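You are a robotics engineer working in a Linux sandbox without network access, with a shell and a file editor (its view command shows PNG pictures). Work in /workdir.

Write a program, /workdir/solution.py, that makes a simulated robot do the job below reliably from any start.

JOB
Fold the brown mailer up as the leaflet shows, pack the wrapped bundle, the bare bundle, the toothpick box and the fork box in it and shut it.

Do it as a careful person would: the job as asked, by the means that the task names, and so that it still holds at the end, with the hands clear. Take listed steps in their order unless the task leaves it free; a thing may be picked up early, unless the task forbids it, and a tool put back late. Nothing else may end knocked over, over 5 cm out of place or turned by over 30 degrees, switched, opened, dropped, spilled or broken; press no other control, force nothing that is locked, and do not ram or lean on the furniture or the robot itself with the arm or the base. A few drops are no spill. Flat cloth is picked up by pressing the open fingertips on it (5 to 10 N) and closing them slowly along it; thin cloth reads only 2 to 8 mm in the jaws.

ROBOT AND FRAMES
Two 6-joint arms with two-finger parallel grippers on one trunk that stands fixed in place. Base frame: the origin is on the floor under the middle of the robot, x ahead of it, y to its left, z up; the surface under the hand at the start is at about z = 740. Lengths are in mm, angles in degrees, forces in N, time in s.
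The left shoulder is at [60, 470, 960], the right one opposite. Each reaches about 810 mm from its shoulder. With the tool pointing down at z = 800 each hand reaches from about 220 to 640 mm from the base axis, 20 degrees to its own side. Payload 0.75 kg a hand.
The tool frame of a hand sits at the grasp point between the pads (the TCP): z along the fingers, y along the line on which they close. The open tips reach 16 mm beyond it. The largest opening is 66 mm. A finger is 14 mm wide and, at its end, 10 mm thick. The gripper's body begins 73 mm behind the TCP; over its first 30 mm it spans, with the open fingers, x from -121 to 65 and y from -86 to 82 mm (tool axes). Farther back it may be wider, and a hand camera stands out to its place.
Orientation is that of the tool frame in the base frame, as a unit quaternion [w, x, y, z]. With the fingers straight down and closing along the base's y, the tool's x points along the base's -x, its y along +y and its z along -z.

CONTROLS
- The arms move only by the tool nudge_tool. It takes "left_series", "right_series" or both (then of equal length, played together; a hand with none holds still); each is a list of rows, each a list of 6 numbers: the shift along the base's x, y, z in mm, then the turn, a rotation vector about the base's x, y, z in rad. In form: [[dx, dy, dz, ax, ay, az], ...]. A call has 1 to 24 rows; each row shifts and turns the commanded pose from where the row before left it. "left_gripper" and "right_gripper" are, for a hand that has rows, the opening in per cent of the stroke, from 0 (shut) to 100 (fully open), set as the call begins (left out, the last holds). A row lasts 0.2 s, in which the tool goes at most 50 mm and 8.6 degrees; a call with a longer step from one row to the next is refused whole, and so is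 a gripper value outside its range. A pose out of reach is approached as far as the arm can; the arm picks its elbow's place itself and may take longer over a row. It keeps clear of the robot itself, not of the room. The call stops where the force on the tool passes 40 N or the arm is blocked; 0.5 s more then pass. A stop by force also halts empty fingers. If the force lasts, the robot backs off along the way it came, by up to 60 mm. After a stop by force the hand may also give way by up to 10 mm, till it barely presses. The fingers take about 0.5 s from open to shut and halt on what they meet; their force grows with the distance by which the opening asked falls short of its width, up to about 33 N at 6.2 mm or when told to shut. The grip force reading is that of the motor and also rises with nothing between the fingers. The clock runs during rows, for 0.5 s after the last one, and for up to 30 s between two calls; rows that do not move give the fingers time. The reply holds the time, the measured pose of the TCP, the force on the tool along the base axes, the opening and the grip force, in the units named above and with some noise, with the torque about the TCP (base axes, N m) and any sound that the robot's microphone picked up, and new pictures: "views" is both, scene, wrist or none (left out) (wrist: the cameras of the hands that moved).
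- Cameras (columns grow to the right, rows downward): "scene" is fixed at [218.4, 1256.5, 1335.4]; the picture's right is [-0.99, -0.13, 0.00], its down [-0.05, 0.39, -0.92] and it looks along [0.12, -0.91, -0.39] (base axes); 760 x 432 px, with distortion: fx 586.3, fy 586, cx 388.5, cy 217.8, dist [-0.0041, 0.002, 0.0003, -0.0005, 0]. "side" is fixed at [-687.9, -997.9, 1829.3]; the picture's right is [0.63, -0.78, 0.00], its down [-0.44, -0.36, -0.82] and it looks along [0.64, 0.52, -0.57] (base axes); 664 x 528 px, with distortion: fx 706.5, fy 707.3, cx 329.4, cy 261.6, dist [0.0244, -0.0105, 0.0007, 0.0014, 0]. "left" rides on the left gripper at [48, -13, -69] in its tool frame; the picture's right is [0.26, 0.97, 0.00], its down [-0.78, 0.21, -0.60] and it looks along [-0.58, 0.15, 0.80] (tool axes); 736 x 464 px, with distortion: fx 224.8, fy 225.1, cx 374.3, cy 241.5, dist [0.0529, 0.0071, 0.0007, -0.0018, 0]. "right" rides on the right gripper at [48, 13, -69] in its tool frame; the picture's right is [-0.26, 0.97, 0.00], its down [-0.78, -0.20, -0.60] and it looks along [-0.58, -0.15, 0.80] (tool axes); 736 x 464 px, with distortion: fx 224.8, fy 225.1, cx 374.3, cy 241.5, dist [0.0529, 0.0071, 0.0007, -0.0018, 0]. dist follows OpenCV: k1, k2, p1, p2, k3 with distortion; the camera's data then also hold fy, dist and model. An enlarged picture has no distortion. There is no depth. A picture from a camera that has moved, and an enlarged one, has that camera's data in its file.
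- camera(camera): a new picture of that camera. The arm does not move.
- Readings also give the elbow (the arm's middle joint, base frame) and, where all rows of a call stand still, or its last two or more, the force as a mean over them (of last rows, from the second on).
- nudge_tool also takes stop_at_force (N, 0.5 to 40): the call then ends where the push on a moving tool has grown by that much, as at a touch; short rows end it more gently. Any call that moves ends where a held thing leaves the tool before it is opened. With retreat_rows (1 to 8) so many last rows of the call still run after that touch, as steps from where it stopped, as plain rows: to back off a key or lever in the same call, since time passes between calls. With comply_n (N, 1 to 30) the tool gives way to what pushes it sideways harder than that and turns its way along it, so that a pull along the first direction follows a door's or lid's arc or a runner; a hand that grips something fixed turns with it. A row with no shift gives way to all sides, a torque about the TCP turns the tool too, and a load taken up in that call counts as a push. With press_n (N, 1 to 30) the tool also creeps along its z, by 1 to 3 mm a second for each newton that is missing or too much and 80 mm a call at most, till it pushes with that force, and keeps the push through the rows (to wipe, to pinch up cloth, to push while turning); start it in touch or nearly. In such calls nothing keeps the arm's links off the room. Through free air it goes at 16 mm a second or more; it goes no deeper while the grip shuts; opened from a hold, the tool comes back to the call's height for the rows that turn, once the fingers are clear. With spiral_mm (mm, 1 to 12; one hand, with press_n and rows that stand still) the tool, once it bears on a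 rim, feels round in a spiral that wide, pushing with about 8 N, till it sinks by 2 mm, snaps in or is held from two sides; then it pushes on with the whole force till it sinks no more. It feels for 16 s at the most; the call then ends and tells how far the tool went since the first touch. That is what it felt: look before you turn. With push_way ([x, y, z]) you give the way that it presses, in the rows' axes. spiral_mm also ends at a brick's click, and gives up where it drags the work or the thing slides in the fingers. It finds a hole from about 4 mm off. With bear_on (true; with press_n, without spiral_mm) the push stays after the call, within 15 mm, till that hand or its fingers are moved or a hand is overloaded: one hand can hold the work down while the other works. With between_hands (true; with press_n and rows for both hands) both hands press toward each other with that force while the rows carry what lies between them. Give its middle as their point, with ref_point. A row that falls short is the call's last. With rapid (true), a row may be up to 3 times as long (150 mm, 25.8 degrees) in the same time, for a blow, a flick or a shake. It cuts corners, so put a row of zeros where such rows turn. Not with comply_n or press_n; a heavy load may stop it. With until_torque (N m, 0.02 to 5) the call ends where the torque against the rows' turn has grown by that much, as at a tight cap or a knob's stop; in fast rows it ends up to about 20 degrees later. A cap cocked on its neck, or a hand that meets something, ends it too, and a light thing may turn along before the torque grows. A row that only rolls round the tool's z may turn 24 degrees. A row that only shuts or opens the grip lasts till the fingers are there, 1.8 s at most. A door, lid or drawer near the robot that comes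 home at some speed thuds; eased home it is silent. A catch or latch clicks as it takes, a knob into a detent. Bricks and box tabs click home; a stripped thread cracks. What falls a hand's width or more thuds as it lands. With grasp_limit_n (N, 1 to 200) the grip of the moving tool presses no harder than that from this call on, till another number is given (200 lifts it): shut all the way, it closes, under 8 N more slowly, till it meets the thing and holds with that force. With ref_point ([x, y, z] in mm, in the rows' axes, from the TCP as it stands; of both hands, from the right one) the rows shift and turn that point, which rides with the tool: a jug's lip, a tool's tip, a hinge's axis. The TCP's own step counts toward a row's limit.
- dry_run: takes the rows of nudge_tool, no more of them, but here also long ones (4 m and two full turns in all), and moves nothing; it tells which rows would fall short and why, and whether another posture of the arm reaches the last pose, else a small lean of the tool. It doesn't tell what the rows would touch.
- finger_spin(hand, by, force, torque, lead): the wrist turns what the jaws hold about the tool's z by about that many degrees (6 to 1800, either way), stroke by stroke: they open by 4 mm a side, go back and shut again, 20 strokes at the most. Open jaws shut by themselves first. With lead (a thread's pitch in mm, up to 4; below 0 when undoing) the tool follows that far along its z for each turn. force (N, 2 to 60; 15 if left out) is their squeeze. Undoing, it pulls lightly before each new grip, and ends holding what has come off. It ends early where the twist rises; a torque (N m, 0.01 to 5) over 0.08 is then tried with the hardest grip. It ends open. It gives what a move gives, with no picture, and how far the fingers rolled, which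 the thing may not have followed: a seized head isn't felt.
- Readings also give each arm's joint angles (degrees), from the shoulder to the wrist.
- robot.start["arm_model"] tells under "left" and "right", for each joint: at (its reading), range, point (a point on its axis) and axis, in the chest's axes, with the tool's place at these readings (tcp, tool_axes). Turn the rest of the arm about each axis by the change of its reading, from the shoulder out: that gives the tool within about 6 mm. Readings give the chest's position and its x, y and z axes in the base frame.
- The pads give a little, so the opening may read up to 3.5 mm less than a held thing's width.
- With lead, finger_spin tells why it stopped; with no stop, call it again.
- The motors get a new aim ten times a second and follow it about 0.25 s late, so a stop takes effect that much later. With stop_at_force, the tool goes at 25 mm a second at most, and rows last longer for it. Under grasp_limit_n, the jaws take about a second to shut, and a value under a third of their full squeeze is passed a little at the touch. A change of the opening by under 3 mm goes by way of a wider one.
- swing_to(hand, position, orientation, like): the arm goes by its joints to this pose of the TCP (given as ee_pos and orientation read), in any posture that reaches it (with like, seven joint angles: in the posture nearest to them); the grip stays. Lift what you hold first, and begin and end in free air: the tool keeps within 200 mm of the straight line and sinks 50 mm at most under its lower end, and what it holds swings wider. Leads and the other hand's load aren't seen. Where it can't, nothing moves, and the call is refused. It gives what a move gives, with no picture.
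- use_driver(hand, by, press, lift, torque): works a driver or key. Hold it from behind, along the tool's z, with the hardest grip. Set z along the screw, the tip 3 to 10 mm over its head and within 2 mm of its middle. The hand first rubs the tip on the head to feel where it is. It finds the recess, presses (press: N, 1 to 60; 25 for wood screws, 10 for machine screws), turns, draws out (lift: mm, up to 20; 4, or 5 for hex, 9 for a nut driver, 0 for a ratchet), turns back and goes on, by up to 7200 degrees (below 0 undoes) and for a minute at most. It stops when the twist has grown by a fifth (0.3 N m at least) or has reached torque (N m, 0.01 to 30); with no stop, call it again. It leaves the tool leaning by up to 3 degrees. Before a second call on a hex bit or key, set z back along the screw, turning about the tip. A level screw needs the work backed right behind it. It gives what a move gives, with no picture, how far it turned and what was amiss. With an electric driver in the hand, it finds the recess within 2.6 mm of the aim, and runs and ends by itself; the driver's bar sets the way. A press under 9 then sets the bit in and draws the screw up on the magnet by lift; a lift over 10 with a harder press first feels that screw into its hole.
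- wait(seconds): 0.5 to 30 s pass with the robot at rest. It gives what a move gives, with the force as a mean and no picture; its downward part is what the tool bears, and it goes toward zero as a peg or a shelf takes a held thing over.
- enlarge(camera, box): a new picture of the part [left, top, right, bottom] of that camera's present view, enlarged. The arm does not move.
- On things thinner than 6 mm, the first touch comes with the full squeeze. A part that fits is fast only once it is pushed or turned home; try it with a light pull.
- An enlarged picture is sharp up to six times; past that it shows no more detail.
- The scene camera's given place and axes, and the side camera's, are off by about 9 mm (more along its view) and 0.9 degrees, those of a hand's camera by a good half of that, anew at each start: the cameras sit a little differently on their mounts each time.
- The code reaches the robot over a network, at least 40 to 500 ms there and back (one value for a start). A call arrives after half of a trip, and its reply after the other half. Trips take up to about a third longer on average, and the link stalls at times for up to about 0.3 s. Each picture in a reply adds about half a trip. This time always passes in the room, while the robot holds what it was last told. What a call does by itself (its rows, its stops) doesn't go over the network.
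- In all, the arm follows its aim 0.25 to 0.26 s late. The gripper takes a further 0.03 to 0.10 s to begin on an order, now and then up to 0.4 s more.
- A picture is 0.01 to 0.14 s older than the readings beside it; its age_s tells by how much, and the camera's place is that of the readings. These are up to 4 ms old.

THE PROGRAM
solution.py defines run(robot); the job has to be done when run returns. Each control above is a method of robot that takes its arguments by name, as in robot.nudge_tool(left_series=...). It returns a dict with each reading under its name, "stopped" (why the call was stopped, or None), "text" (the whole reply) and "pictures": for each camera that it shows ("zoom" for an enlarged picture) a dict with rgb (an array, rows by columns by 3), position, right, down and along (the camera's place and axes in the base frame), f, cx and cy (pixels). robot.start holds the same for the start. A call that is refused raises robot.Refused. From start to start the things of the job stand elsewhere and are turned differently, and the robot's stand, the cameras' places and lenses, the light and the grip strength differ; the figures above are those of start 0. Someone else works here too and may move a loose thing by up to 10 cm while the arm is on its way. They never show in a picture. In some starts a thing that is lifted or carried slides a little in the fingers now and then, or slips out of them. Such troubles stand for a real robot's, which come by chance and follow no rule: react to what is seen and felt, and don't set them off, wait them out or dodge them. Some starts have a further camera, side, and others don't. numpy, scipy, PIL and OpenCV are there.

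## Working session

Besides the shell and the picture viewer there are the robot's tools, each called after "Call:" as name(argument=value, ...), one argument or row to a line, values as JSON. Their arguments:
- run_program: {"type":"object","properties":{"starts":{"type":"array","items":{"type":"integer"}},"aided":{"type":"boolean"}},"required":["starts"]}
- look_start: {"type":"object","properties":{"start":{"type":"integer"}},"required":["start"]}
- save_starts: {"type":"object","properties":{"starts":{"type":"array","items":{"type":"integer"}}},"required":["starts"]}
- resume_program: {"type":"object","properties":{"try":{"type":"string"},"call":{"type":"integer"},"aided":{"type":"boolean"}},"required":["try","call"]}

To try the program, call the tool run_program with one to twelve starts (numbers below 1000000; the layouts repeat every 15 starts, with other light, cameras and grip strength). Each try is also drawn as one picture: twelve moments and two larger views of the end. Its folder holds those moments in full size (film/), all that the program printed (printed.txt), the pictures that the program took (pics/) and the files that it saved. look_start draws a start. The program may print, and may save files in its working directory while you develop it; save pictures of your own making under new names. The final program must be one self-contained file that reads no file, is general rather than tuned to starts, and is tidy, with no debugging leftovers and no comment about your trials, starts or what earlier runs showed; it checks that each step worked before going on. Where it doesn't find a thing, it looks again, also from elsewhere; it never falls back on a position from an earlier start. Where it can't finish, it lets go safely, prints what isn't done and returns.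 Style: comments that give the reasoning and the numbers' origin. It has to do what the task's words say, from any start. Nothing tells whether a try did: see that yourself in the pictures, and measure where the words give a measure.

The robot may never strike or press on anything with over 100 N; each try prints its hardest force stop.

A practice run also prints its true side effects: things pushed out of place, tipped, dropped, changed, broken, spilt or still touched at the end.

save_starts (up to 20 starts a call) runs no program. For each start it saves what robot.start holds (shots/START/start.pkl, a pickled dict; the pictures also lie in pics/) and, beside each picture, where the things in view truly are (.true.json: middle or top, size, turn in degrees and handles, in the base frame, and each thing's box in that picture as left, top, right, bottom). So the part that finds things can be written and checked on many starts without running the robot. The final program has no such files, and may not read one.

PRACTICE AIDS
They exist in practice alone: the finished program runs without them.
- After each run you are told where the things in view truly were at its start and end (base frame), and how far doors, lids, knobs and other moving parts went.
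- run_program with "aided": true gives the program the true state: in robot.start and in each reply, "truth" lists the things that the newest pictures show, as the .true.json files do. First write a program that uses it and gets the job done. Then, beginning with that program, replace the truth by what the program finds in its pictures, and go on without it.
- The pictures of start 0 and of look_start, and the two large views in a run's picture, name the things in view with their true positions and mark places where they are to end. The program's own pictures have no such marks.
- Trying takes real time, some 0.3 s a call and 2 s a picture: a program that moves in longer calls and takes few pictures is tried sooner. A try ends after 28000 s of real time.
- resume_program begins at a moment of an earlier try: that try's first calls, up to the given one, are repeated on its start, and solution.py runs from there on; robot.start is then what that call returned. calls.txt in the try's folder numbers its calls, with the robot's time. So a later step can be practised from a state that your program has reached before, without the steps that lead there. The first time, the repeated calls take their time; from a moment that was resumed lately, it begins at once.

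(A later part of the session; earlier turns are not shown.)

View /workdir/tmp/ends085.png

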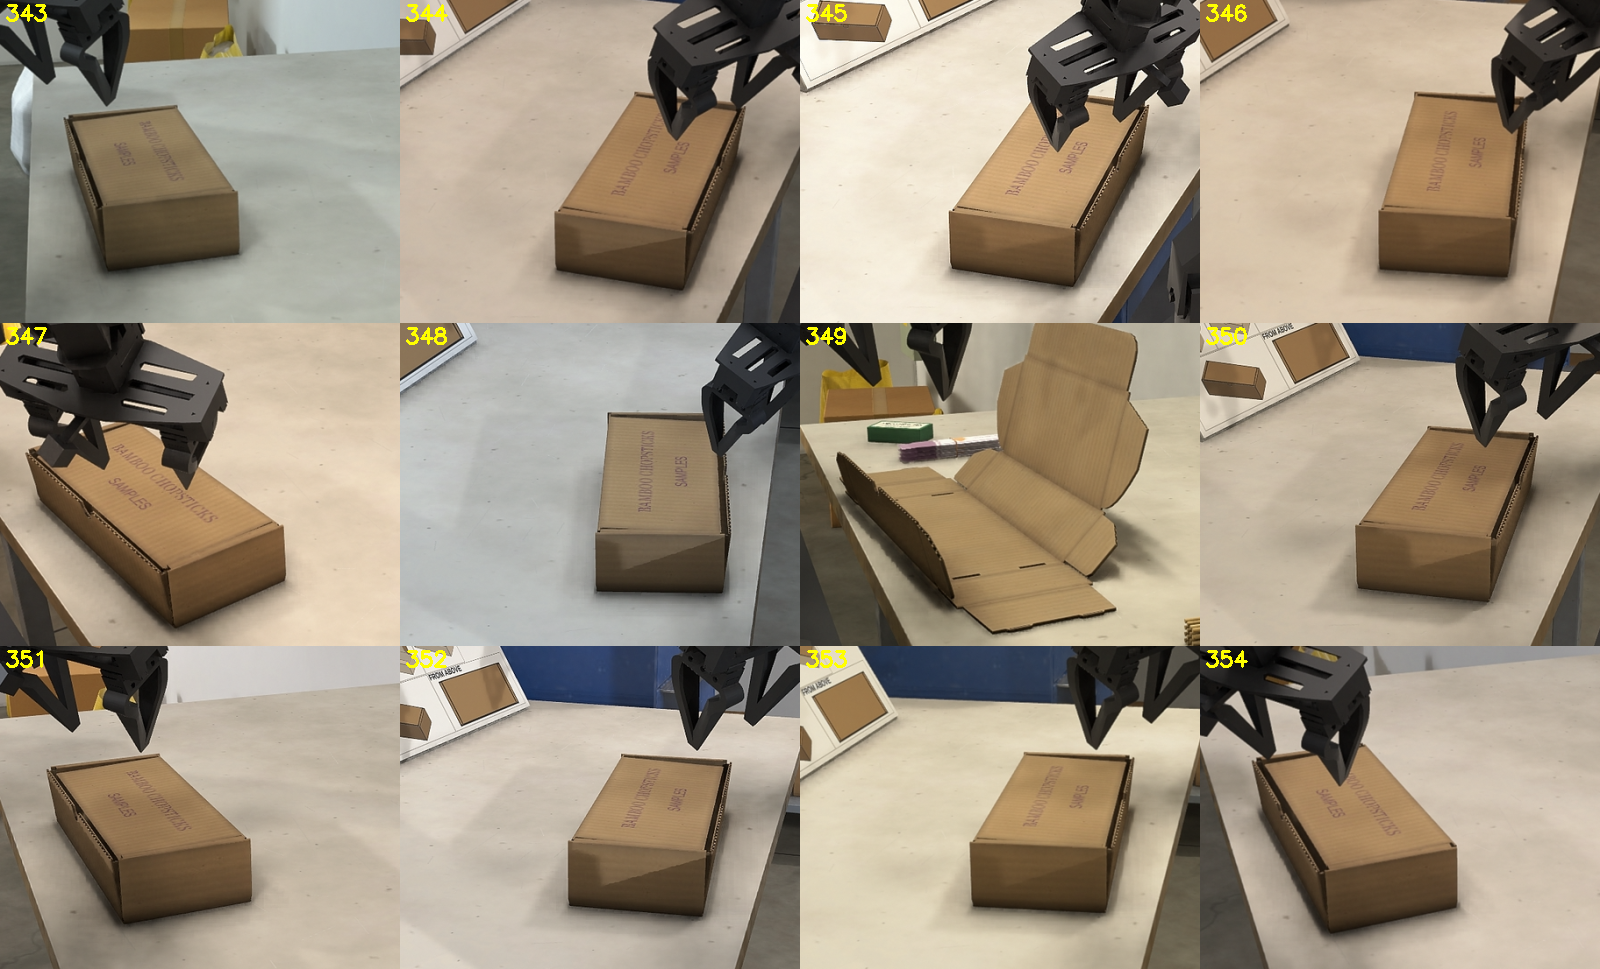

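```bash
cd /workdir && cat src/l_lid.py
```

```text
# ---------------------------------------------------------------------------
# Wings, tuck flap and lid
# ---------------------------------------------------------------------------
LID = TUCK_X - LID_X
HINGE = np.array([HALF_DEPTH, -98, WALL + CARD / 2])    # a point on the lid's crease, in line with the right fingers
FORK = 42.0     # an opening at which one finger is on the tuck flap while the other is over the lid


def spoke(angle):
    """A direction in the mailer's cross-section, counted from its X over the top. A shut lid points along 180."""
    return np.array([np.cos(np.radians(angle)), 0, np.sin(np.radians(angle))])


class Lid(Packer):
    def __init__(self, robot):
        super().__init__(robot)
        # A wing that rests at 80 degrees or less lands on the side wall's hem instead of going inside.
        self.wing_least = 85.0
        self.wing_aims = dict.fromkeys(HANDS, 135.0)

    def overhang(self):
        """The X of the tuck flap's edge, which a hand over the mailer has to keep in front of."""
        return apply(panel_poses(np.eye(4), self.angles)["tuck"], (TUCK_END, 0, 0))[0]

    def hold_front(self, hand):
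        """Holds the floor down in the strip that the packed things leave free at the front. Returns the way out."""
        T = self.at(hand, (-35, 0, CARD), (np.interp(self.overhang(), (0, 50), (0.08, -0.06)), -0.2, -1), EX)
        way_out = [T, raised(T, 68), self.shifted(T, min(0, self.overhang() - 50), 0, 85)]
        self.travel({hand: way_out[2]})
        self.move({hand: way_out[1]})
        self.hold_down(hand, T, 22.0)
        return way_out

    def wing_finger(self, hand, angle, gap=0.0):
        """The shut fingers' end against a wing's outer face, and the push that turns the wing. The lid and the back
        wall give elastically under that push, by up to 5 and 4 degrees, and the fingers follow them."""
        load = np.interp(angle, (0, 15, 45, 90, 135), (0, 0.6, 0.5, 0.2, -0.6))
        angles = {**self.angles, f"{hand} wing": angle, "lid": self.angles["lid"] + 8 * load,
                  "back": self.angles["back"] + 6 * max(load, 0)}
        wing = panel_poses(self.frame, angles)[f"{hand} wing"]
        R = self.at(hand, (0, 0, 0), (np.interp(angle, (0, 135), (-0.35, 0.4)), -1, -0.3), EZ)[:3, :3]
        stout = np.abs(wing[:3, 2] @ R[:, :2]) @ (PAD_X, PAD_Y)
        place = apply(wing, (176, SIDE[hand] * (WING_Y + 36), -CARD / 2 - stout - gap))
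        return pose(R, place - R @ TIP), wing[:3, 2] * np.interp(angle, (0, 15, 90, 135, 150), (0, 4, 3, 4, 6))

    def fold_wing(self, hand):
        rest, aim = self.angles[f"{hand} wing"], self.wing_aims[hand]
        self.park(hand)
        way_out = self.hold_front(other(hand))
        first = self.wing_finger(hand, rest, 14)[0]
        self.move({hand: [raised(first, 40) @ pose(p=(0, 0, -60)), first]}, grip={hand: 0}, free=[hand])
        self.move({hand: [self.wing_finger(hand, a) for a in steps(rest, aim, 10)]}, speed=40)
        self.wait(15)
        LOG(hand, "wing", aim, ANG(self.reply))
        self.move({hand: [self.wing_finger(hand, a)[0] for a in steps(aim, 68, 13)]}, speed=50)
        self.move({hand: self.back_off(hand, 60)}, speed=90)
        self.park(hand)
        self.move({other(hand): way_out}, speed=90)
        self.park(other(hand))

    def measure_wing(self, name):
        """A folded wing's angle shows best from above the mailer's middle."""
        self.inspect({name: 87.0, "back": 88.0})
        self.park("right")
        self.travel({"left": self.at("left", (min(10, self.overhang() - 50), 0, 175), (0.36, -0.15, -1), EX)}, OPEN)
        self.look(["left"], {name: self.angles[name]})
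        self.move({"left": self.shifted(self.arms["left"].goal, -60, 0, 0)})

    def make_wings(self):
        """A wing bent too far would stop the tuck flap, so each is brought up to its angle in passes."""
        for _ in range(4):
            for hand in ("right", "left"):
                name = f"{hand} wing"
                if self.angles[name] >= self.wing_least:
                    continue
                LOG("STEP", name, "t=%.0f" % self.reply["time_s"])
                self.attempt(partial(self.fold_wing, hand))
                self.measure_wing(name)
                if self.angles[name] > 55:      # else the fingers have slipped, and the aim was not at fault
                    more = (self.wing_least + 4 - self.angles[name]) / 0.6
                    self.wing_aims[hand] = min(self.wing_aims[hand] + more, 160)
                SAVE(self, "")
        if min(self.angles[f"{hand} wing"] for hand in HANDS) < 80:
            raise Trouble("the lid's wings do not stay folded")

    def set_backstop(self):
        """Sets the right fingers' end on the table behind the back wall, so that the mailer can neither slide nor tip
        that way. The hand leans away from the lid and its wing."""
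        def behind(gap=0.0, up=0.0):
            return self.at("right", (68 + gap, 103, 6.5 + up), (-0.5, -0.65, -1), (-0.42, -1, 0))
        self.travel({"right": self.shifted(behind(20, 15), 0, -70, 30)})
        self.move({"right": behind(14, 15)}, free=["right"])
        self.move({"right": [behind(0, 3), (behind(), -15 * EZ)]}, speed=25)

    def break_lid(self):
        """Pinches the tuck flap from the side and bends first its crease to 96 degrees, then the lid's to 54.
        They stay at about 54 and 32. Under 50, a finger could not push on the flap without sliding off."""
        def grip(lid, tuck, out=0.0):
            angles = {"lid": lid, "tuck": tuck, "back": max(self.angles["back"], np.interp(lid, (0, 15), (80, 90)))}
            return self.on("left", "tuck", angles, (TUCK_X + 28, 102 + out, 0), -EY, EX)
        lid, tuck = self.angles["lid"], self.angles["tuck"]
        self.travel({"left": grip(lid, tuck, 45)}, 44)
        self.move({"left": grip(lid, tuck)}, speed=60)
        self.pinch("left")
        self.move({"left": [(grip(lid + s * (16 - lid), tuck + s * (96 - tuck)), -10 * EZ) for s in steps(0, 1, 0.1)]},
                  speed=50)
        LOG("tuck bent", ANG(self.reply))
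        self.wait(10)
        self.move({"left": [(grip(a, np.interp(a, (16, 25, 54), (96, 82, 62))), -np.interp(a, (16, 40), (10, 5)) * EZ)
                            for a in steps(16, 54, 6)]}, speed=30)
        LOG("lid bent", ANG(self.reply))
        self.wait(12)
        self.move({"left": [grip(54 - 22 * s, 62 - 8 * s) for s in steps(0, 1, 0.2)]}, speed=50)
        self.set_grip("left", 22)
        self.move({"left": grip(32, 54, 50)}, speed=60)
        self.move({"left": self.at("left", (-50, 240, 190))})
        if not self.look(["left"], {"lid": 32.0, "tuck": 54.0}, tolerance=0.15) or self.angles["lid"] < 20:
            raise Halt("the lid has not stayed bent")
        SAVE(self, "broken")

    def fork(self, place, lean, tip):
        """The left hand with its jaws along X and its wrist toward the robot; `tip` is a point between the fingers'
        ends, in mm from their middle toward the lid."""
        return self.at("left", place, (np.tan(np.radians(lean)), -0.15, -1), EY, TIP + tip * EY)

    def on_tuck(self, lid, tuck, lean, shift=0.0):
        """The near finger's end half way along the tuck flap's outer face; `lid` and `tuck` are their directions."""
        proud = CARD / 2 + PAD_Y * max(0, np.sin(np.radians(180 + lean - tuck)))
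        place = HINGE + shift * EX + LID * spoke(lid) + 26 * spoke(tuck) - proud * spoke(tuck + 90)
        return self.fork(place, lean, -FORK / 2)

    def on_lid(self, lid, reach, lean):
        """The far finger's end on the lid, that far from the tuck flap's crease."""
        return self.fork(HINGE + (LID - reach) * spoke(lid) + CARD / 2 * spoke(lid - 90), lean, FORK / 2)

    def close_lid(self):
        """By the panels' sizes, the tuck flap's edge reaches the front wall with the lid at 152 degrees, and passes
        inside only if the flap is bent by over 98. So the near finger bends it to 102 while it draws the lid down,
        and to 113 over the wall. From 162 degrees on the wall holds the flap, and the far finger presses the lid."""
        stop, arm, axes = self.arms["right"].goal, self.arms["left"], self.frame[:3, :3]
        lid = self.angles["back"] + self.angles["lid"]
        tuck, last = lid + self.angles["tuck"], np.clip(lid + 5, 142, 149)
        strain = np.zeros(3)

        def steer(T, push):
            """Goes to T, and aims the next move beyond its goal by most of what this one fell short."""
            hold = axes @ (-0.8 * max(0, push[0]), 0, -15)
            self.lean_on({"left": (self.shifted(T, *strain), axes @ push), "right": (stop, hold)}, speed=25)
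            miss = (tip_of(T) - tip_of(arm.pose)) @ axes
            strain[:] = np.clip(strain + 0.7 * miss * (1, 0, 1), -18, 18)
            LOG(" miss", miss, "strain", strain[::2], ANG(self.reply))
        first = self.on_tuck(lid, tuck, 20, WALL * np.cos(np.radians(self.angles["back"])))
        self.move({"left": [self.at("left", (-50, 230, 220), across=EY), raised(first, 35)]},
                  speed=170, grip={"left": FORK}, free=["left"])
        self.move({"left": raised(first, 4)}, speed=40)
        for s in steps(0, 1, 0.125):
            angle = tuck + s * (last + 102 - tuck)
            steer(self.on_tuck(lid + s ** 0.6 * (last - lid), angle, 20 - 10 * s, 3 * s),
                  (2 + 4 * s) * spoke(angle + 90))
        self.look([], {"lid": last - self.angles["back"], "tuck": 100.0})     # the push may have moved the mailer
        for deeper in (0, 4, 8):
            for angle in (last + 1, last + 2, *steps(last + 2, 162, 3.5)):
                steer(self.on_tuck(angle, angle + 113, max(angle - 142.5, 4), deeper),
                      6 * spoke(angle + 203) + np.interp(angle, (142, 150), (2, 5)) * spoke(angle + 90))
            LOG("crossed")
            # A hand that is held up by 15 mm has the flap's edge standing on the wall.
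            if strain[2] > -15:
                break
        else:
            return
        for s in steps(0, 1, 0.25):
            steer(self.on_lid(162 + 10 * s, 42 - 14 * s, 19.5 * (1 - s)), 4 * (1 - s) * EX + 6 * spoke(252 + 10 * s))
        self.press_lid(self.local(apply(arm.pose, TIP + FORK / 2 * EY)), FORK / 2, 60)

    def press_lid(self, place, tip, opening):
        """Presses the lid down to the rim and holds it while its crease sets; friction keeps it there."""
        for z, force in ((place[2] - 2, 6), (60, 7), (58, 16)):
            self.lean_on({"left": (self.fork((*place[:2], z), 0, tip), -force * EZ)}, speed=20, grip={"left": opening})
        LOG("err", (tip_of(self.arms["left"].pose) - tip_of(self.arms["left"].goal)) @ self.frame[:3, :3], ANG(self.reply))
        self.wait(30)

    def leave_lid(self):
        """Straight up, so that a lid that springs open again cannot catch on the fingers."""
        T = self.arms["left"].goal
        self.lean_on({"left": T}, speed=30)
        self.lean_on({"left": [raised(T, 20), self.shifted(T, -10, 0, TABLE + 175 - tip_of(T)[2])]}, speed=40)

    def shut_lid(self):
        """Goes on from whatever state the lid is in."""
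        back, lid, tuck = (self.angles[name] for name in ("back", "lid", "tuck"))
        home = on_table(WORK_X, WORK_Y, WORK_YAW)
        self.park("left")
        if back + lid > 154 and lid + tuck > 160:       # the flap is inside the wall already
            self.travel({"left": self.fork((-20, -20, 125), 0, 0), "right": self.parked("right")})
            self.press_lid((-20, -20, 100), 0, 0)
            self.leave_lid()
            return
        if lid < 25:
            if tuck > 25:       # the flap was bent but not the lid: a wing has caught on a side wall
                self.wing_least += 4
                self.wing_aims = {hand: min(aim + 5, 160) for hand, aim in self.wing_aims.items()}
            self.line_up(home)
            self.make_wings()
        elif not self.lies_at(home, 20, 6):
            self.line_up(home)
        self.set_backstop()
        stop = self.arms["right"].goal
        if self.angles["lid"] < 25 or self.angles["tuck"] < 47:
            self.break_lid()
        try:
            self.close_lid()
        finally:
            self.leave_lid()
        self.move({"right": [stop, self.shifted(stop, 8, -40, 25)]}, speed=30)
        self.move({"left": self.at("left", (-50, 230, 170), across=EY), "right": self.shifted(stop, 8, -130, 90)})

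    def make_lid(self):
        """Within 6 degrees of level, the lid has its wings and its tuck flap inside."""
        # What is left if the step breaks off: the lid half in, sprung open again, or not yet bent.
        mishaps = [{"lid": lid, "tuck": tuck} for lid, tuck in ((70, 100), (48, 60), (10, 48))]
        self.until(lambda: self.angles["back"] + self.angles["lid"] > 174, self.shut_lid,
                   {"lid": 91.0, "tuck": 88.0}, mishaps, tries=5)
```

```bash
cd /workdir && sed -n 50,125p runs/085_start349/calls.txt | cut -c1-160; cat src/y_debug.py; cat exp/e90.py; cat build.sh
```

```text
50 127.9 s nudge_tool
51 131.7 s nudge_tool
52 134.4 s nudge_tool
53 138.2 s nudge_tool
54 142.0 s nudge_tool
55 172.7 s wait
56 183.3 s wait
57 189.0 s nudge_tool
58 190.4 s nudge_tool
59 196.0 s nudge_tool
60 199.5 s nudge_tool
61 199.7 s camera
62 200.0 s enlarge
63 203.7 s nudge_tool
64 205.5 s nudge_tool
65 207.2 s nudge_tool
66 208.5 s nudge_tool
67 213.2 s nudge_tool
68 214.5 s nudge_tool
69 217.2 s nudge_tool
70 222.9 s nudge_tool
71 224.8 s nudge_tool
72 226.4 s nudge_tool
73 232.0 s nudge_tool
74 237.6 s nudge_tool
75 268.3 s wait
76 278.9 s wait
77 284.5 s nudge_tool
78 285.8 s nudge_tool
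79 287.0 s nudge_tool
80 289.3 s nudge_tool
81 290.6 s nudge_tool
82 292.3 s nudge_tool
83 297.9 s nudge_tool
84 301.3 s nudge_tool
85 301.5 s camera
86 301.8 s camera
87 302.1 s enlarge
88 314.7 s nudge_tool
89 317.8 s nudge_tool
90 319.5 s nudge_tool
91 322.2 s nudge_tool
92 327.8 s nudge_tool
93 330.3 s nudge_tool
94 330.5 s camera
95 330.8 s enlarge
96 336.7 s nudge_tool
97 339.1 s nudge_tool
98 344.0 s nudge_tool
99 346.3 s nudge_tool
100 351.7 s nudge_tool
101 353.0 s nudge_tool
102 358.6 s nudge_tool
103 361.0 s nudge_tool
104 361.2 s camera
105 361.5 s camera
106 361.8 s enlarge
107 374.0 s nudge_tool
108 377.5 s nudge_tool
109 379.2 s nudge_tool
110 381.9 s nudge_tool
111 387.6 s nudge_tool
112 390.0 s nudge_tool
113 390.2 s camera
114 390.5 s enlarge
115 395.8 s nudge_tool
116 398.1 s nudge_tool
117 403.3 s nudge_tool
118 405.6 s nudge_tool
119 410.9 s nudge_tool
120 412.2 s nudge_tool
121 417.8 s nudge_tool
122 420.3 s nudge_tool
123 420.5 s camera
124 420.8 s camera
125 421.1 s enlarge


import pickle, time
_LOG = []
_T0 = time.time()
def LOG(*a):
    _LOG.append(' '.join(np.array2string(np.asarray(x), precision=1, suppress_small=True, max_line_width=300, formatter={'float_kind': lambda v: '%.1f' % v, 'int_kind': str}) if isinstance(x, np.ndarray) else ('%.2f' % x if isinstance(x, (float, np.floating)) else str(x)) for x in a))
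    open('log.txt', 'w').write('\n'.join(_LOG) + '\n')
_CALLS = [0]
QUIET = [0]; JERR = [0]
DATA = []
def TRACE(rig, paths):
    if QUIET[0] and not rig.reply['stopped'] and 'out of reach' not in rig.reply['text']: return
    r = rig.reply
    o = ['  #%d t=%.1f' % (rig.robot.n, r['time_s'])]
    for h in paths:
        a = rig.arms[h]
        F = getattr(rig, 'frame', np.eye(4))
        o += [h[0].upper(), apply(inv(F), tip_of(a.pose)), 'err', (tip_of(a.pose) - tip_of(a.goal)) @ F[:3, :3], 'F', np.round(a.force).astype(int)] + (['op', '%.1f' % a.opening] if a.opening > 0.3 else [])
    if JERR[0]: o += [np.round(10 * (rig.arms[h].joints - rig.arms[h].aim)).astype(int) for h in paths]
    if r['stopped']: o += ['STOPPED', r['stopped'][:230]]
    extra = [l for l in r['text'].split('\n') if not l.startswith(('time_s', 'left', 'right', 'chest')) and l.strip()]
    if 'truth' in r: o += [ANG(r)]
    LOG(*o, *[e[:150] for e in extra if 'picture' not in e and 'camera' not in e and not e.startswith('stop')], *[l[:200] for l in r['text'].split('\n') if 'out of reach' in l])
SEEN={}
def ANG(r):
    o=[]
    for k,v in TRUE.items():
        if abs(v-SEEN.get(k,0))>0.7: o.append('%s=%.0f'%(k.replace('left ','L').replace('right ','R').replace(' ','_'),v)); SEEN[k]=v
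    m=' '.join('%d,%d,%d/%d/%d' % (*t['centre'], (t['yaw']+180)%180-90, t['tilt']) for t in r.get('truth', []) if t['name'] == 'brown mailer')
    if m!=SEEN.get('m'): o.append('| '+m); SEEN['m']=m
    return ' '.join(o)
class Counting:
    def __init__(self, robot, n=0):
        self._r, self.n, self.start, self.Refused = robot, n, robot.start, robot.Refused
        self.last = robot.start; NOTE(robot.start)
    def __getattr__(self, name):
        f = getattr(self._r, name)
        def g(**k):
            self.n += 1
            r = f(**k); NOTE(r); self.last = r
            for l in r['text'].split('\n'):
                if any(w in l for w in ('click', 'thud', 'sound', 'crack', 'heard')): LOG('  SOUND #%d' % self.n, l[:160])
            return r
        return g
def SAVE(job, name):
    r, rep = job.robot, job.reply
    job.robot = None; job.reply = {k: v for k, v in rep.items() if k != 'pictures'}
    d = dict(job.__dict__); d['scene_start'] = d['scene_start'].__dict__ and {k: getattr(job.scene_start, k) for k in ('rgb', 'K', 'given')}; d['arms'] = {h: dict(a.__dict__, chain=a.chain.__dict__) for h, a in job.arms.items()}
    pickle.dump((r.n, d), open('ck_%03d.pkl' % r.n, 'wb'))
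    job.robot, job.reply = r, rep
    LOG('CK', r.n, 'real %.0f' % (time.time() - _T0))
def LOAD(cls, robot, path):
    n, d = pickle.load(open(path, 'rb'))
    job = cls.__new__(cls); job.__dict__.update(d); job.robot = Counting(robot, n); job.arms = {}
    for h, a in d['arms'].items():
        arm = Arm.__new__(Arm); arm.push = NO_PUSH; arm.out_of_step = False; arm.__dict__.update(a); arm.chain = Chain.__new__(Chain); arm.chain.__dict__.update(a['chain']); job.arms[h] = arm
    v = d['scene_start']; T = v['given']; job.scene_start = View(dict(rgb=v['rgb'], f=v['K'][0, 0], fy=v['K'][1, 1], cx=v['K'][0, 2], cy=v['K'][1, 2], right=T[:3, 0], down=T[:3, 1], along=T[:3, 2], position=T[:3, 3]))
    JOB.append(job); TRUE.update(job.angles); NOTE(robot.start)
    return job
_SN = [0]
def SNAP(job, tag, centre=(0, 0, 40), width=420, cam='scene'):
    c = apply(inv(job.scene), apply(job.frame, centre)); uv = c[:2] / c[2] * job.scene_start.K[0, 0] + job.scene_start.K[:2, 2]; w = width / c[2] * job.scene_start.K[0, 0]
    x0 = np.clip(uv[0] - w / 2, 0, 760 - w); y0 = np.clip(uv[1] - w * 0.284, 0, 432 - w * .568)
    r = job.robot.enlarge(camera='scene', box=[int(x0), int(y0), int(x0 + w), int(y0 + w * 0.568)])
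    im = np.ascontiguousarray(r['pictures']['zoom']['rgb'][..., ::-1]).copy(); _SN[0] += 1
    cv2.putText(im, '%d %s' % (_SN[0], tag), (5, 24), 0, 0.8, (0, 0, 255), 2); cv2.imwrite('snap_%02d.jpg' % _SN[0], im)
    LOG('SNAP', _SN[0], tag, ANG(r), *[x for h,a in job.arms.items() for x in (h[0].upper(), (tip_of(a.pose)-tip_of(a.goal))@job.frame[:3,:3], 'op%.1f'%a.opening)])
    return r


def KEEP(rig, reply):
    rig.reply = reply
    for h, a in rig.arms.items(): a.force = np.array(reply[h + '_ft_force'])
class Job(Lid):
    def __init__(s, robot):
        super().__init__(robot); KEEP(s, robot.start); JOB.append(s)
    def do(s, first=0, last=None):
        for name, step in AGENDA[first:last]: step(s)
_run = run
def run(robot):
    try: go(robot)
    except Trouble as e:
        LOG('TROUBLE',e)
        if JOB: SNAP(JOB[0],'trouble',(0,0,60),560)
JOB=[]
TRUE={}
def short(n): return n[13:].replace('wall top','top').replace(' wall','').replace('lid wing','wing').replace('tuck flap','tuck')
LAST={}
def THING_ERR(j,thing,T):
    t=LAST.get(thing.name)
    if t is None: return ''
    if T is None: return 'true %s yaw %d tilt %d'%(np.round(apply(inv(j.frame),t['centre'])).astype(int),t['yaw'],t['tilt'])
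    return 'off %s %.0f t%d'%(np.round((T[:3,3]-t['centre'])@j.frame[:3,:3]).astype(int),(yaw_of(T)-t['yaw']-(90 if t['size'][1]>t['size'][0] else 0)+90)%180-90,t['tilt'])
def NOTE(r):
    for t in r.get('truth',[]):
        if t['name'] in [k.name for k in THINGS]+['brown mailer']:
            o=LAST.get(t['name']); c=np.array(t['centre']); LAST[t['name']]=t
            if o and np.linalg.norm(c-o['centre'])>12 and c[2]<752 and o['centre'][2]<752 and t['name']!='brown mailer': LOG('  MOVED',t['name'],'t=%.0f'%r.get('time_s',0),np.array(o['centre']),o['yaw'],'->',c,t['yaw'],t['tilt'],'hands',*[tip_of(a.pose) for j in JOB for a in j.arms.values()])
    for t in r.get('truth',[]):
        if 'now' in t and t['name'].startswith('brown mailer '): TRUE[short(t['name'])]=t['now']
def true_pose(r):
    T={t['name']:t for t in r['truth']}; m=T['brown mailer']
    A=[(0,0)]; B=[m['centre'][:2]]
    for n,p in {'left outer wall':(0,137.2),'right outer wall':(0,-137.2),'front wall':(-55.5,0),'back wall':(55.5,0)}.items():
        if 'brown mailer '+n in T: A.append(p); B.append(T['brown mailer '+n]['pivot'][:2])
    A=np.array(A,float);B=np.array(B,float); a=A-A.mean(0); b=B-B.mean(0); y0=np.radians((m['yaw']+180)%180-90); w=8000
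    yaw=np.arctan2((a[:,0]*b[:,1]-a[:,1]*b[:,0]).sum()+w*np.sin(y0),(a*b).sum()+w*np.cos(y0)); R=rot(EZ,np.degrees(yaw))
    return pose(R,np.append(B.mean(0)-R[:2,:2]@A.mean(0),740))
def PEEK(j,frame=True):
    r=j.robot.last; j.angles.update({k:v for k,v in TRUE.items() if k in HINGES})
    if frame:
        F=getattr(j,'bias',np.eye(4))@true_pose(r); d=inv(j.frame)@F; j.frame=F
        LOG('PEEK moved',d[:2,3],'%.1f'%yaw_of(d),ANG(r))
    else: LOG('PEEK',ANG(r))
def SHOT(j,views,states,loose):
    d=dict(states=states,loose=loose,true=dict(TRUE),truth=j.robot.last.get('truth'),bias=getattr(j,'bias',np.eye(4)),
           views=[dict(png=cv2.imencode('.png',v.rgb)[1],K=v.K,pose=v.pose,tint=v.tint) for v in views])
    pickle.dump(d,open('shot_%03d.pkl'%j.robot.n,'wb'))
def BIAS(j):
    if 'truth' in j.robot.start: j.bias=j.frame@inv(true_pose(j.robot.start)); LOG('bias',(j.frame-true_pose(j.robot.start))[:2,3],yaw_of(j.bias))
    SAVE(j,'survey')
def brief(k): return k.replace('left ','L').replace('right ','R').replace(' ','_')
def LOOKED(j,state,misfit,expected):
    r=j.robot.last; f,a=state; o=['LOOK #%d %.3f'%(j.robot.n,misfit),f[:2,3],'%.1f'%yaw_of(f)]
    if any(t['name']=='brown mailer' for t in r.get('truth',[])) and a['rock']<4:
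        e=inv(j.bias@true_pose(r))@f; o+=['err',e[:2,3],'%.1f'%yaw_of(e)]
    LOG(*o,*['%s=%.0f/%.0f'%(brief(k),v,TRUE.get(k,-99)) for k,v in a.items() if k in expected or abs(v-TRUE.get(k,v))>4],'|',ANG(r))


def go(robot):
    QUIET[0]=1; CHECK[0]=0
    j=Job(Counting(robot)); j.find(); j.line_up(j.berth())
    j.raise_front_edge(); j.fold_front_wall(); SAVE(j,''); QUIET[0]=0
    j.fold_back_wall(); QUIET[0]=1
    j.inspect({"front": 77.0, "back": 77.0, "rock": 0.0}); SAVE(j,'')
#!/bin/sh
# usage: build.sh exp/eNN.py
cd /workdir; cat src/[a-y]_*.py "$@" > solution.py; python3 -m py_compile solution.py
```

```bash
cd /workdir && cat > solution.py <<'E'
import numpy as np, cv2
def run(robot):
    r=robot.start
    for h in ('left','right'): print(h,r[h+'_ee_pos'],r[h+'_orientation'],r[h+'_ft_force'],r[h+'_opening'])
    z=robot.camera(camera='scene')
    for t in z.get('truth',[]):
        if t['name']=='brown mailer': print(t['name'],t['centre'],t['yaw'],t['tilt'])
        elif 'now' in t and any(k in t['name'] for k in ('back wall','lid','tuck','front wall')): print(t['name'],t['now'],t.get('pivot'))
    robot.camera(camera='left')
E
```

```text
(no output)
```

Call:
resume_program(
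  try="085_start349",
  call=71,
  aided=true,
)

```text
start 349: the program ran to its end; ended at 224 s after 2 calls; force stops 0; side effects: sample box is still touched; sample box flap is still touched; picture: runs/087_start349/film.png
truly, at the start (base frame, mm): brown mailer middle [379.0, 57.0, 741.0], turned -99.0 degrees; wrapped bundle middle [453.0, 364.0, 750.0], turned -85.0 degrees; brown mailer inside top [383.0, 56.0, 743.0], turned -99.0 degrees; bare bundle middle [526.0, -305.0, 750.0], turned -96.0 degrees; toothpick box middle [355.0, 470.0, 750.0], turned -35.0 degrees; fork box middle [414.0, -402.0, 750.0], turned -6.0 degrees; brown mailer left outer wall middle [406.0, 221.0, 741.0], turned to 0.0 degrees (shut 90.0, open 0.0); brown mailer left front ear middle [323.0, 226.0, 741.0], turned to -0.0 degrees (shut 90.0, open 0.0); brown mailer left wall top middle [411.0, 252.0, 741.0], turned to 0.0 degrees (shut 90.0, open 0.0); brown mailer left inner wall middle [416.0, 283.0, 741.0], turned to 0.0 degrees (shut 90.0, open 0.0); brown mailer left back ear middle [486.0, 199.0, 741.0], turned to 0.0 degrees (shut 90.0, open 0.0); brown mailer front wall middle [296.0, 70.0, 741.0], turned to -0.0 degrees (shut 90.0, open 0.0); brown mailer right wall top middle [347.0, -138.0, 741.0], turned to 0.0 degrees (shut 90.0, open 0.0); brown mailer right outer wall middle [352.0, -107.0, 741.0], turned to 0.0 degrees (shut 90.0, open 0.0); brown mailer right inner wall middle [342.0, -169.0, 741.0], turned to 0.0 degrees (shut 90.0, open 0.0); brown mailer back wall middle [462.0, 43.0, 741.0], turned to -0.0 degrees (shut 90.0, open 0.0)
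truly, at the end (base frame, mm): brown mailer middle [359.0, 49.0, 741.0], turned -86.0 degrees; wrapped bundle middle [453.0, 364.0, 750.0], turned -85.0 degrees; brown mailer inside top [363.0, 49.0, 743.0], turned -86.0 degrees; bare bundle middle [526.0, -305.0, 750.0], turned -96.0 degrees; toothpick box middle [355.0, 470.0, 750.0], turned -35.0 degrees; fork box middle [414.0, -402.0, 750.0], turned -6.0 degrees; brown mailer front wall middle [298.0, 44.0, 769.0], turned to 77.2 degrees (shut 90.0, open 0.0); brown mailer back wall middle [417.0, 53.0, 770.0], turned to 84.8 degrees (shut 90.0, open 0.0); brown mailer left lid wing middle [408.0, 199.0, 853.0], turned to 0.3 degrees (shut 90.0, open 0.0); brown mailer lid middle [418.0, 53.0, 852.0], turned to 7.0 degrees (shut 90.0, open 0.0); brown mailer tuck flap middle [417.0, 53.0, 931.0], turned to -1.6 degrees (shut 90.0, open 0.0); brown mailer right outer wall middle [371.0, -117.0, 742.0], turned to 0.4 degrees (shut 90.0, open 0.0); brown mailer right front ear middle [309.0, -114.0, 768.0], turned to -0.0 degrees (shut 90.0, open 0.0); brown mailer right back ear middle [428.0, -105.0, 769.0], turned to 0.0 degrees (shut 90.0, open 0.0); brown mailer right lid wing middle [429.0, -94.0, 853.0], turned to 0.1 degrees (shut 90.0, open 0.0); brown mailer left back ear middle [406.0, 211.0, 769.0], turned to 0.1 degrees (shut 90.0, open 0.0)
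truly, parts that move: brown mailer left outer wall turns from 90 (shut) to 0 (open) degrees: 0 at the start, 0 to 0.6 on the way, 0.6 at the end; brown mailer left front ear turns from 90 (shut) to 0 (open) degrees: -0 at the start, -0 to -0 on the way, 0 at the end; brown mailer left wall top turns from 90 (shut) to 0 (open) degrees: 0 at the start, 0 to 0 on the way, -0 at the end; brown mailer left inner wall turns from 90 (shut) to 0 (open) degrees: 0 at the start, 0 to 0 on the way, -0 at the end; brown mailer left back ear turns from 90 (shut) to 0 (open) degrees: 0 at the start, 0 to 0.2 on the way, 0.1 at the end; brown mailer front wall turns from 90 (shut) to 0 (open) degrees: -0 at the start, -0 to 130.6 on the way, 77.2 at the end; brown mailer right wall top turns from 90 (shut) to 0 (open) degrees: 0 at the start, 0 to 0 on the way, -0 at the end; brown mailer right outer wall turns from 90 (shut) to 0 (open) degrees: 0 at the start, 0 to 0.9 on the way, 0.4 at the end
left [398.7, 163.9, 923.4] [0.492, 0.518, -0.492, 0.498] [11.8, -3.4, -7.9] 2.1
right [356.8, 31.4, 763.8] [-0.003, 0.987, 0.043, 0.154] [1.8, 3.9, 15.4] 0.1
brown mailer [359.0, 49.0, 741.0] -86.0 0
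brown mailer front wall 77.2 [304.0, 45.0, 741.0]
brown mailer back wall 84.7 [415.0, 53.0, 741.0]
brown mailer left lid wing 0.3 [410.0, 179.0, 851.0]
brown mailer lid 7.0 [420.0, 53.0, 798.0]
brown mailer tuck flap -1.6 [417.0, 53.0, 906.0]
brown mailer right lid wing 0.1 [427.0, -73.0, 851.0]
```

```bash
cd /workdir && echo ok
```

```text
ok
```

Call:
resume_program(
  try="085_start349",
  call=72,
  aided=true,
)

```text
start 349: the program ran to its end; ended at 226 s after 2 calls; force stops 0; side effects: sample box is still touched; sample box flap is still touched; picture: runs/088_start349/film.png
truly, at the start (base frame, mm): brown mailer middle [379.0, 57.0, 741.0], turned -99.0 degrees; wrapped bundle middle [453.0, 364.0, 750.0], turned -85.0 degrees; brown mailer inside top [383.0, 56.0, 743.0], turned -99.0 degrees; bare bundle middle [526.0, -305.0, 750.0], turned -96.0 degrees; toothpick box middle [355.0, 470.0, 750.0], turned -35.0 degrees; fork box middle [414.0, -402.0, 750.0], turned -6.0 degrees; brown mailer left outer wall middle [406.0, 221.0, 741.0], turned to 0.0 degrees (shut 90.0, open 0.0); brown mailer left front ear middle [323.0, 226.0, 741.0], turned to -0.0 degrees (shut 90.0, open 0.0); brown mailer left wall top middle [411.0, 252.0, 741.0], turned to 0.0 degrees (shut 90.0, open 0.0); brown mailer left inner wall middle [416.0, 283.0, 741.0], turned to 0.0 degrees (shut 90.0, open 0.0); brown mailer left back ear middle [486.0, 199.0, 741.0], turned to 0.0 degrees (shut 90.0, open 0.0); brown mailer front wall middle [296.0, 70.0, 741.0], turned to -0.0 degrees (shut 90.0, open 0.0); brown mailer right wall top middle [347.0, -138.0, 741.0], turned to 0.0 degrees (shut 90.0, open 0.0); brown mailer right outer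 wall middle [352.0, -107.0, 741.0], turned to 0.0 degrees (shut 90.0, open 0.0); brown mailer right inner wall middle [342.0, -169.0, 741.0], turned to 0.0 degrees (shut 90.0, open 0.0); brown mailer back wall middle [462.0, 43.0, 741.0], turned to -0.0 degrees (shut 90.0, open 0.0)
truly, at the end (base frame, mm): brown mailer middle [359.0, 49.0, 741.0], turned -86.0 degrees; wrapped bundle middle [453.0, 364.0, 750.0], turned -85.0 degrees; brown mailer inside top [363.0, 49.0, 743.0], turned -86.0 degrees; bare bundle middle [526.0, -305.0, 750.0], turned -96.0 degrees; toothpick box middle [355.0, 470.0, 750.0], turned -35.0 degrees; fork box middle [414.0, -402.0, 750.0], turned -6.0 degrees; brown mailer front wall middle [298.0, 44.0, 769.0], turned to 77.2 degrees (shut 90.0, open 0.0); brown mailer back wall middle [417.0, 53.0, 770.0], turned to 85.1 degrees (shut 90.0, open 0.0); brown mailer left lid wing middle [407.0, 199.0, 853.0], turned to 0.3 degrees (shut 90.0, open 0.0); brown mailer lid middle [418.0, 53.0, 852.0], turned to 7.0 degrees (shut 90.0, open 0.0); brown mailer tuck flap middle [416.0, 53.0, 931.0], turned to -1.7 degrees (shut 90.0, open 0.0); brown mailer right outer wall middle [371.0, -117.0, 742.0], turned to 0.4 degrees (shut 90.0, open 0.0); brown mailer right front ear middle [309.0, -114.0, 768.0], turned to -0.0 degrees (shut 90.0, open 0.0); brown mailer right back ear middle [428.0, -105.0, 769.0], turned to 0.0 degrees (shut 90.0, open 0.0); brown mailer right lid wing middle [428.0, -94.0, 853.0], turned to 0.1 degrees (shut 90.0, open 0.0); brown mailer left back ear middle [406.0, 211.0, 769.0], turned to 0.1 degrees (shut 90.0, open 0.0)
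truly, parts that move: brown mailer left outer wall turns from 90 (shut) to 0 (open) degrees: 0 at the start, 0 to 0 on the way, 0 at the end; brown mailer left front ear turns from 90 (shut) to 0 (open) degrees: -0 at the start, -0 to -0 on the way, -0 at the end; brown mailer left wall top turns from 90 (shut) to 0 (open) degrees: 0 at the start, 0 to 0 on the way, 0 at the end; brown mailer left inner wall turns from 90 (shut) to 0 (open) degrees: 0 at the start, 0 to 0 on the way, 0 at the end; brown mailer left back ear turns from 90 (shut) to 0 (open) degrees: 0 at the start, 0 to 0.1 on the way, 0.1 at the end; brown mailer front wall turns from 90 (shut) to 0 (open) degrees: -0 at the start, -0 to 77.2 on the way, 77.2 at the end; brown mailer right wall top turns from 90 (shut) to 0 (open) degrees: 0 at the start, 0 to 0 on the way, 0 at the end; brown mailer right outer wall turns from 90 (shut) to 0 (open) degrees: 0 at the start, 0 to 0.4 on the way, 0.4 at the end
left [396.6, 163.8, 923.5] [0.491, 0.517, -0.492, 0.5] [7.0, -1.3, -0.3] 2.1
right [356.9, 31.4, 764.0] [-0.001, 0.987, 0.041, 0.155] [-6.7, -13.5, 7.1] 0.1
brown mailer [359.0, 49.0, 741.0] -86.0 0
brown mailer front wall 77.2 [304.0, 45.0, 741.0]
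brown mailer back wall 85.1 [415.0, 53.0, 741.0]
brown mailer left lid wing 0.3 [409.0, 179.0, 851.0]
brown mailer lid 7.0 [420.0, 53.0, 798.0]
brown mailer tuck flap -1.7 [416.0, 53.0, 906.0]
brown mailer right lid wing 0.1 [427.0, -73.0, 851.0]
```

Call:
resume_program(
  try="085_start349",
  call=73,
  aided=true,
)

```text
start 349: the program ran to its end; ended at 231 s after 2 calls; force stops 0; side effects: sample box flap is still touched; picture: runs/089_start349/film.png
truly, at the start (base frame, mm): brown mailer middle [379.0, 57.0, 741.0], turned -99.0 degrees; wrapped bundle middle [453.0, 364.0, 750.0], turned -85.0 degrees; brown mailer inside top [383.0, 56.0, 743.0], turned -99.0 degrees; bare bundle middle [526.0, -305.0, 750.0], turned -96.0 degrees; toothpick box middle [355.0, 470.0, 750.0], turned -35.0 degrees; fork box middle [414.0, -402.0, 750.0], turned -6.0 degrees; brown mailer left outer wall middle [406.0, 221.0, 741.0], turned to 0.0 degrees (shut 90.0, open 0.0); brown mailer left front ear middle [323.0, 226.0, 741.0], turned to -0.0 degrees (shut 90.0, open 0.0); brown mailer left wall top middle [411.0, 252.0, 741.0], turned to 0.0 degrees (shut 90.0, open 0.0); brown mailer left inner wall middle [416.0, 283.0, 741.0], turned to 0.0 degrees (shut 90.0, open 0.0); brown mailer left back ear middle [486.0, 199.0, 741.0], turned to 0.0 degrees (shut 90.0, open 0.0); brown mailer front wall middle [296.0, 70.0, 741.0], turned to -0.0 degrees (shut 90.0, open 0.0); brown mailer right wall top middle [347.0, -138.0, 741.0], turned to 0.0 degrees (shut 90.0, open 0.0); brown mailer right outer wall middle [352.0, -107.0, 741.0], turned to 0.0 degrees (shut 90.0, open 0.0); brown mailer right inner wall middle [342.0, -169.0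, 741.0], turned to 0.0 degrees (shut 90.0, open 0.0); brown mailer back wall middle [462.0, 43.0, 741.0], turned to -0.0 degrees (shut 90.0, open 0.0)
truly, at the end (base frame, mm): brown mailer middle [336.0, 46.0, 742.0], turned -85.0 degrees; wrapped bundle middle [453.0, 364.0, 750.0], turned -85.0 degrees; brown mailer inside top [340.0, 46.0, 743.0], turned -85.0 degrees; bare bundle middle [526.0, -305.0, 750.0], turned -96.0 degrees; toothpick box middle [355.0, 470.0, 750.0], turned -35.0 degrees; fork box middle [414.0, -402.0, 750.0], turned -6.0 degrees; brown mailer left lid wing middle [397.0, 199.0, 852.0], turned to 0.3 degrees (shut 90.0, open 0.0); brown mailer tuck flap middle [416.0, 53.0, 930.0], turned to 4.5 degrees (shut 90.0, open 0.0); brown mailer lid middle [410.0, 52.0, 851.0], turned to 6.9 degrees (shut 90.0, open 0.0); brown mailer right inner wall middle [356.0, -182.0, 742.0], turned to -0.0 degrees (shut 90.0, open 0.0); brown mailer right front ear middle [289.0, -117.0, 768.0], turned to -0.0 degrees (shut 90.0, open 0.0); brown mailer right wall top middle [353.0, -151.0, 742.0], turned to -0.0 degrees (shut 90.0, open 0.0); brown mailer right lid wing middle [423.0, -94.0, 852.0], turned to 0.1 degrees (shut 90.0, open 0.0); brown mailer left back ear middle [384.0, 209.0, 769.0], turned to 0.1 degrees (shut 90.0, open 0.0); brown mailer right outer wall middle [351.0, -120.0, 742.0], turned to 0.4 degrees (shut 90.0, open 0.0); brown mailer right back ear middle [411.0, -106.0, 769.0], turned to 0.0 degrees (shut 90.0, open 0.0)
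truly, parts that move: brown mailer left outer wall turns from 90 (shut) to 0 (open) degrees: 0 at the start, 0 to 0 on the way, 0 at the end; brown mailer left front ear turns from 90 (shut) to 0 (open) degrees: -0 at the start, -0 to -0 on the way, -0 at the end; brown mailer left wall top turns from 90 (shut) to 0 (open) degrees: 0 at the start, 0 to 0 on the way, 0 at the end; brown mailer left inner wall turns from 90 (shut) to 0 (open) degrees: 0 at the start, 0 to 0 on the way, 0 at the end; brown mailer left back ear turns from 90 (shut) to 0 (open) degrees: 0 at the start, 0 to 0.1 on the way, 0.1 at the end; brown mailer front wall turns from 90 (shut) to 0 (open) degrees: -0 at the start, -0 to 77.2 on the way, 77.2 at the end; brown mailer right wall top turns from 90 (shut) to 0 (open) degrees: 0 at the start, 0 to 0 on the way, -0 at the end; brown mailer right outer wall turns from 90 (shut) to 0 (open) degrees: 0 at the start, 0 to 0.4 on the way, 0.4 at the end
left [395.3, 163.9, 922.5] [0.492, 0.519, -0.492, 0.497] [4.5, -1.0, -0.6] 2.1
right [325.9, -213.4, 886.5] [-0.002, 0.738, -0.673, 0.038] [7.8, 9.6, -2.6] 0.1
brown mailer [336.0, 46.0, 742.0] -85.0 0
brown mailer left lid wing 0.3 [399.0, 178.0, 850.0]
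brown mailer tuck flap 4.5 [416.0, 53.0, 905.0]
brown mailer lid 6.9 [404.0, 52.0, 798.0]
brown mailer right lid wing 0.1 [421.0, -73.0, 850.0]
```

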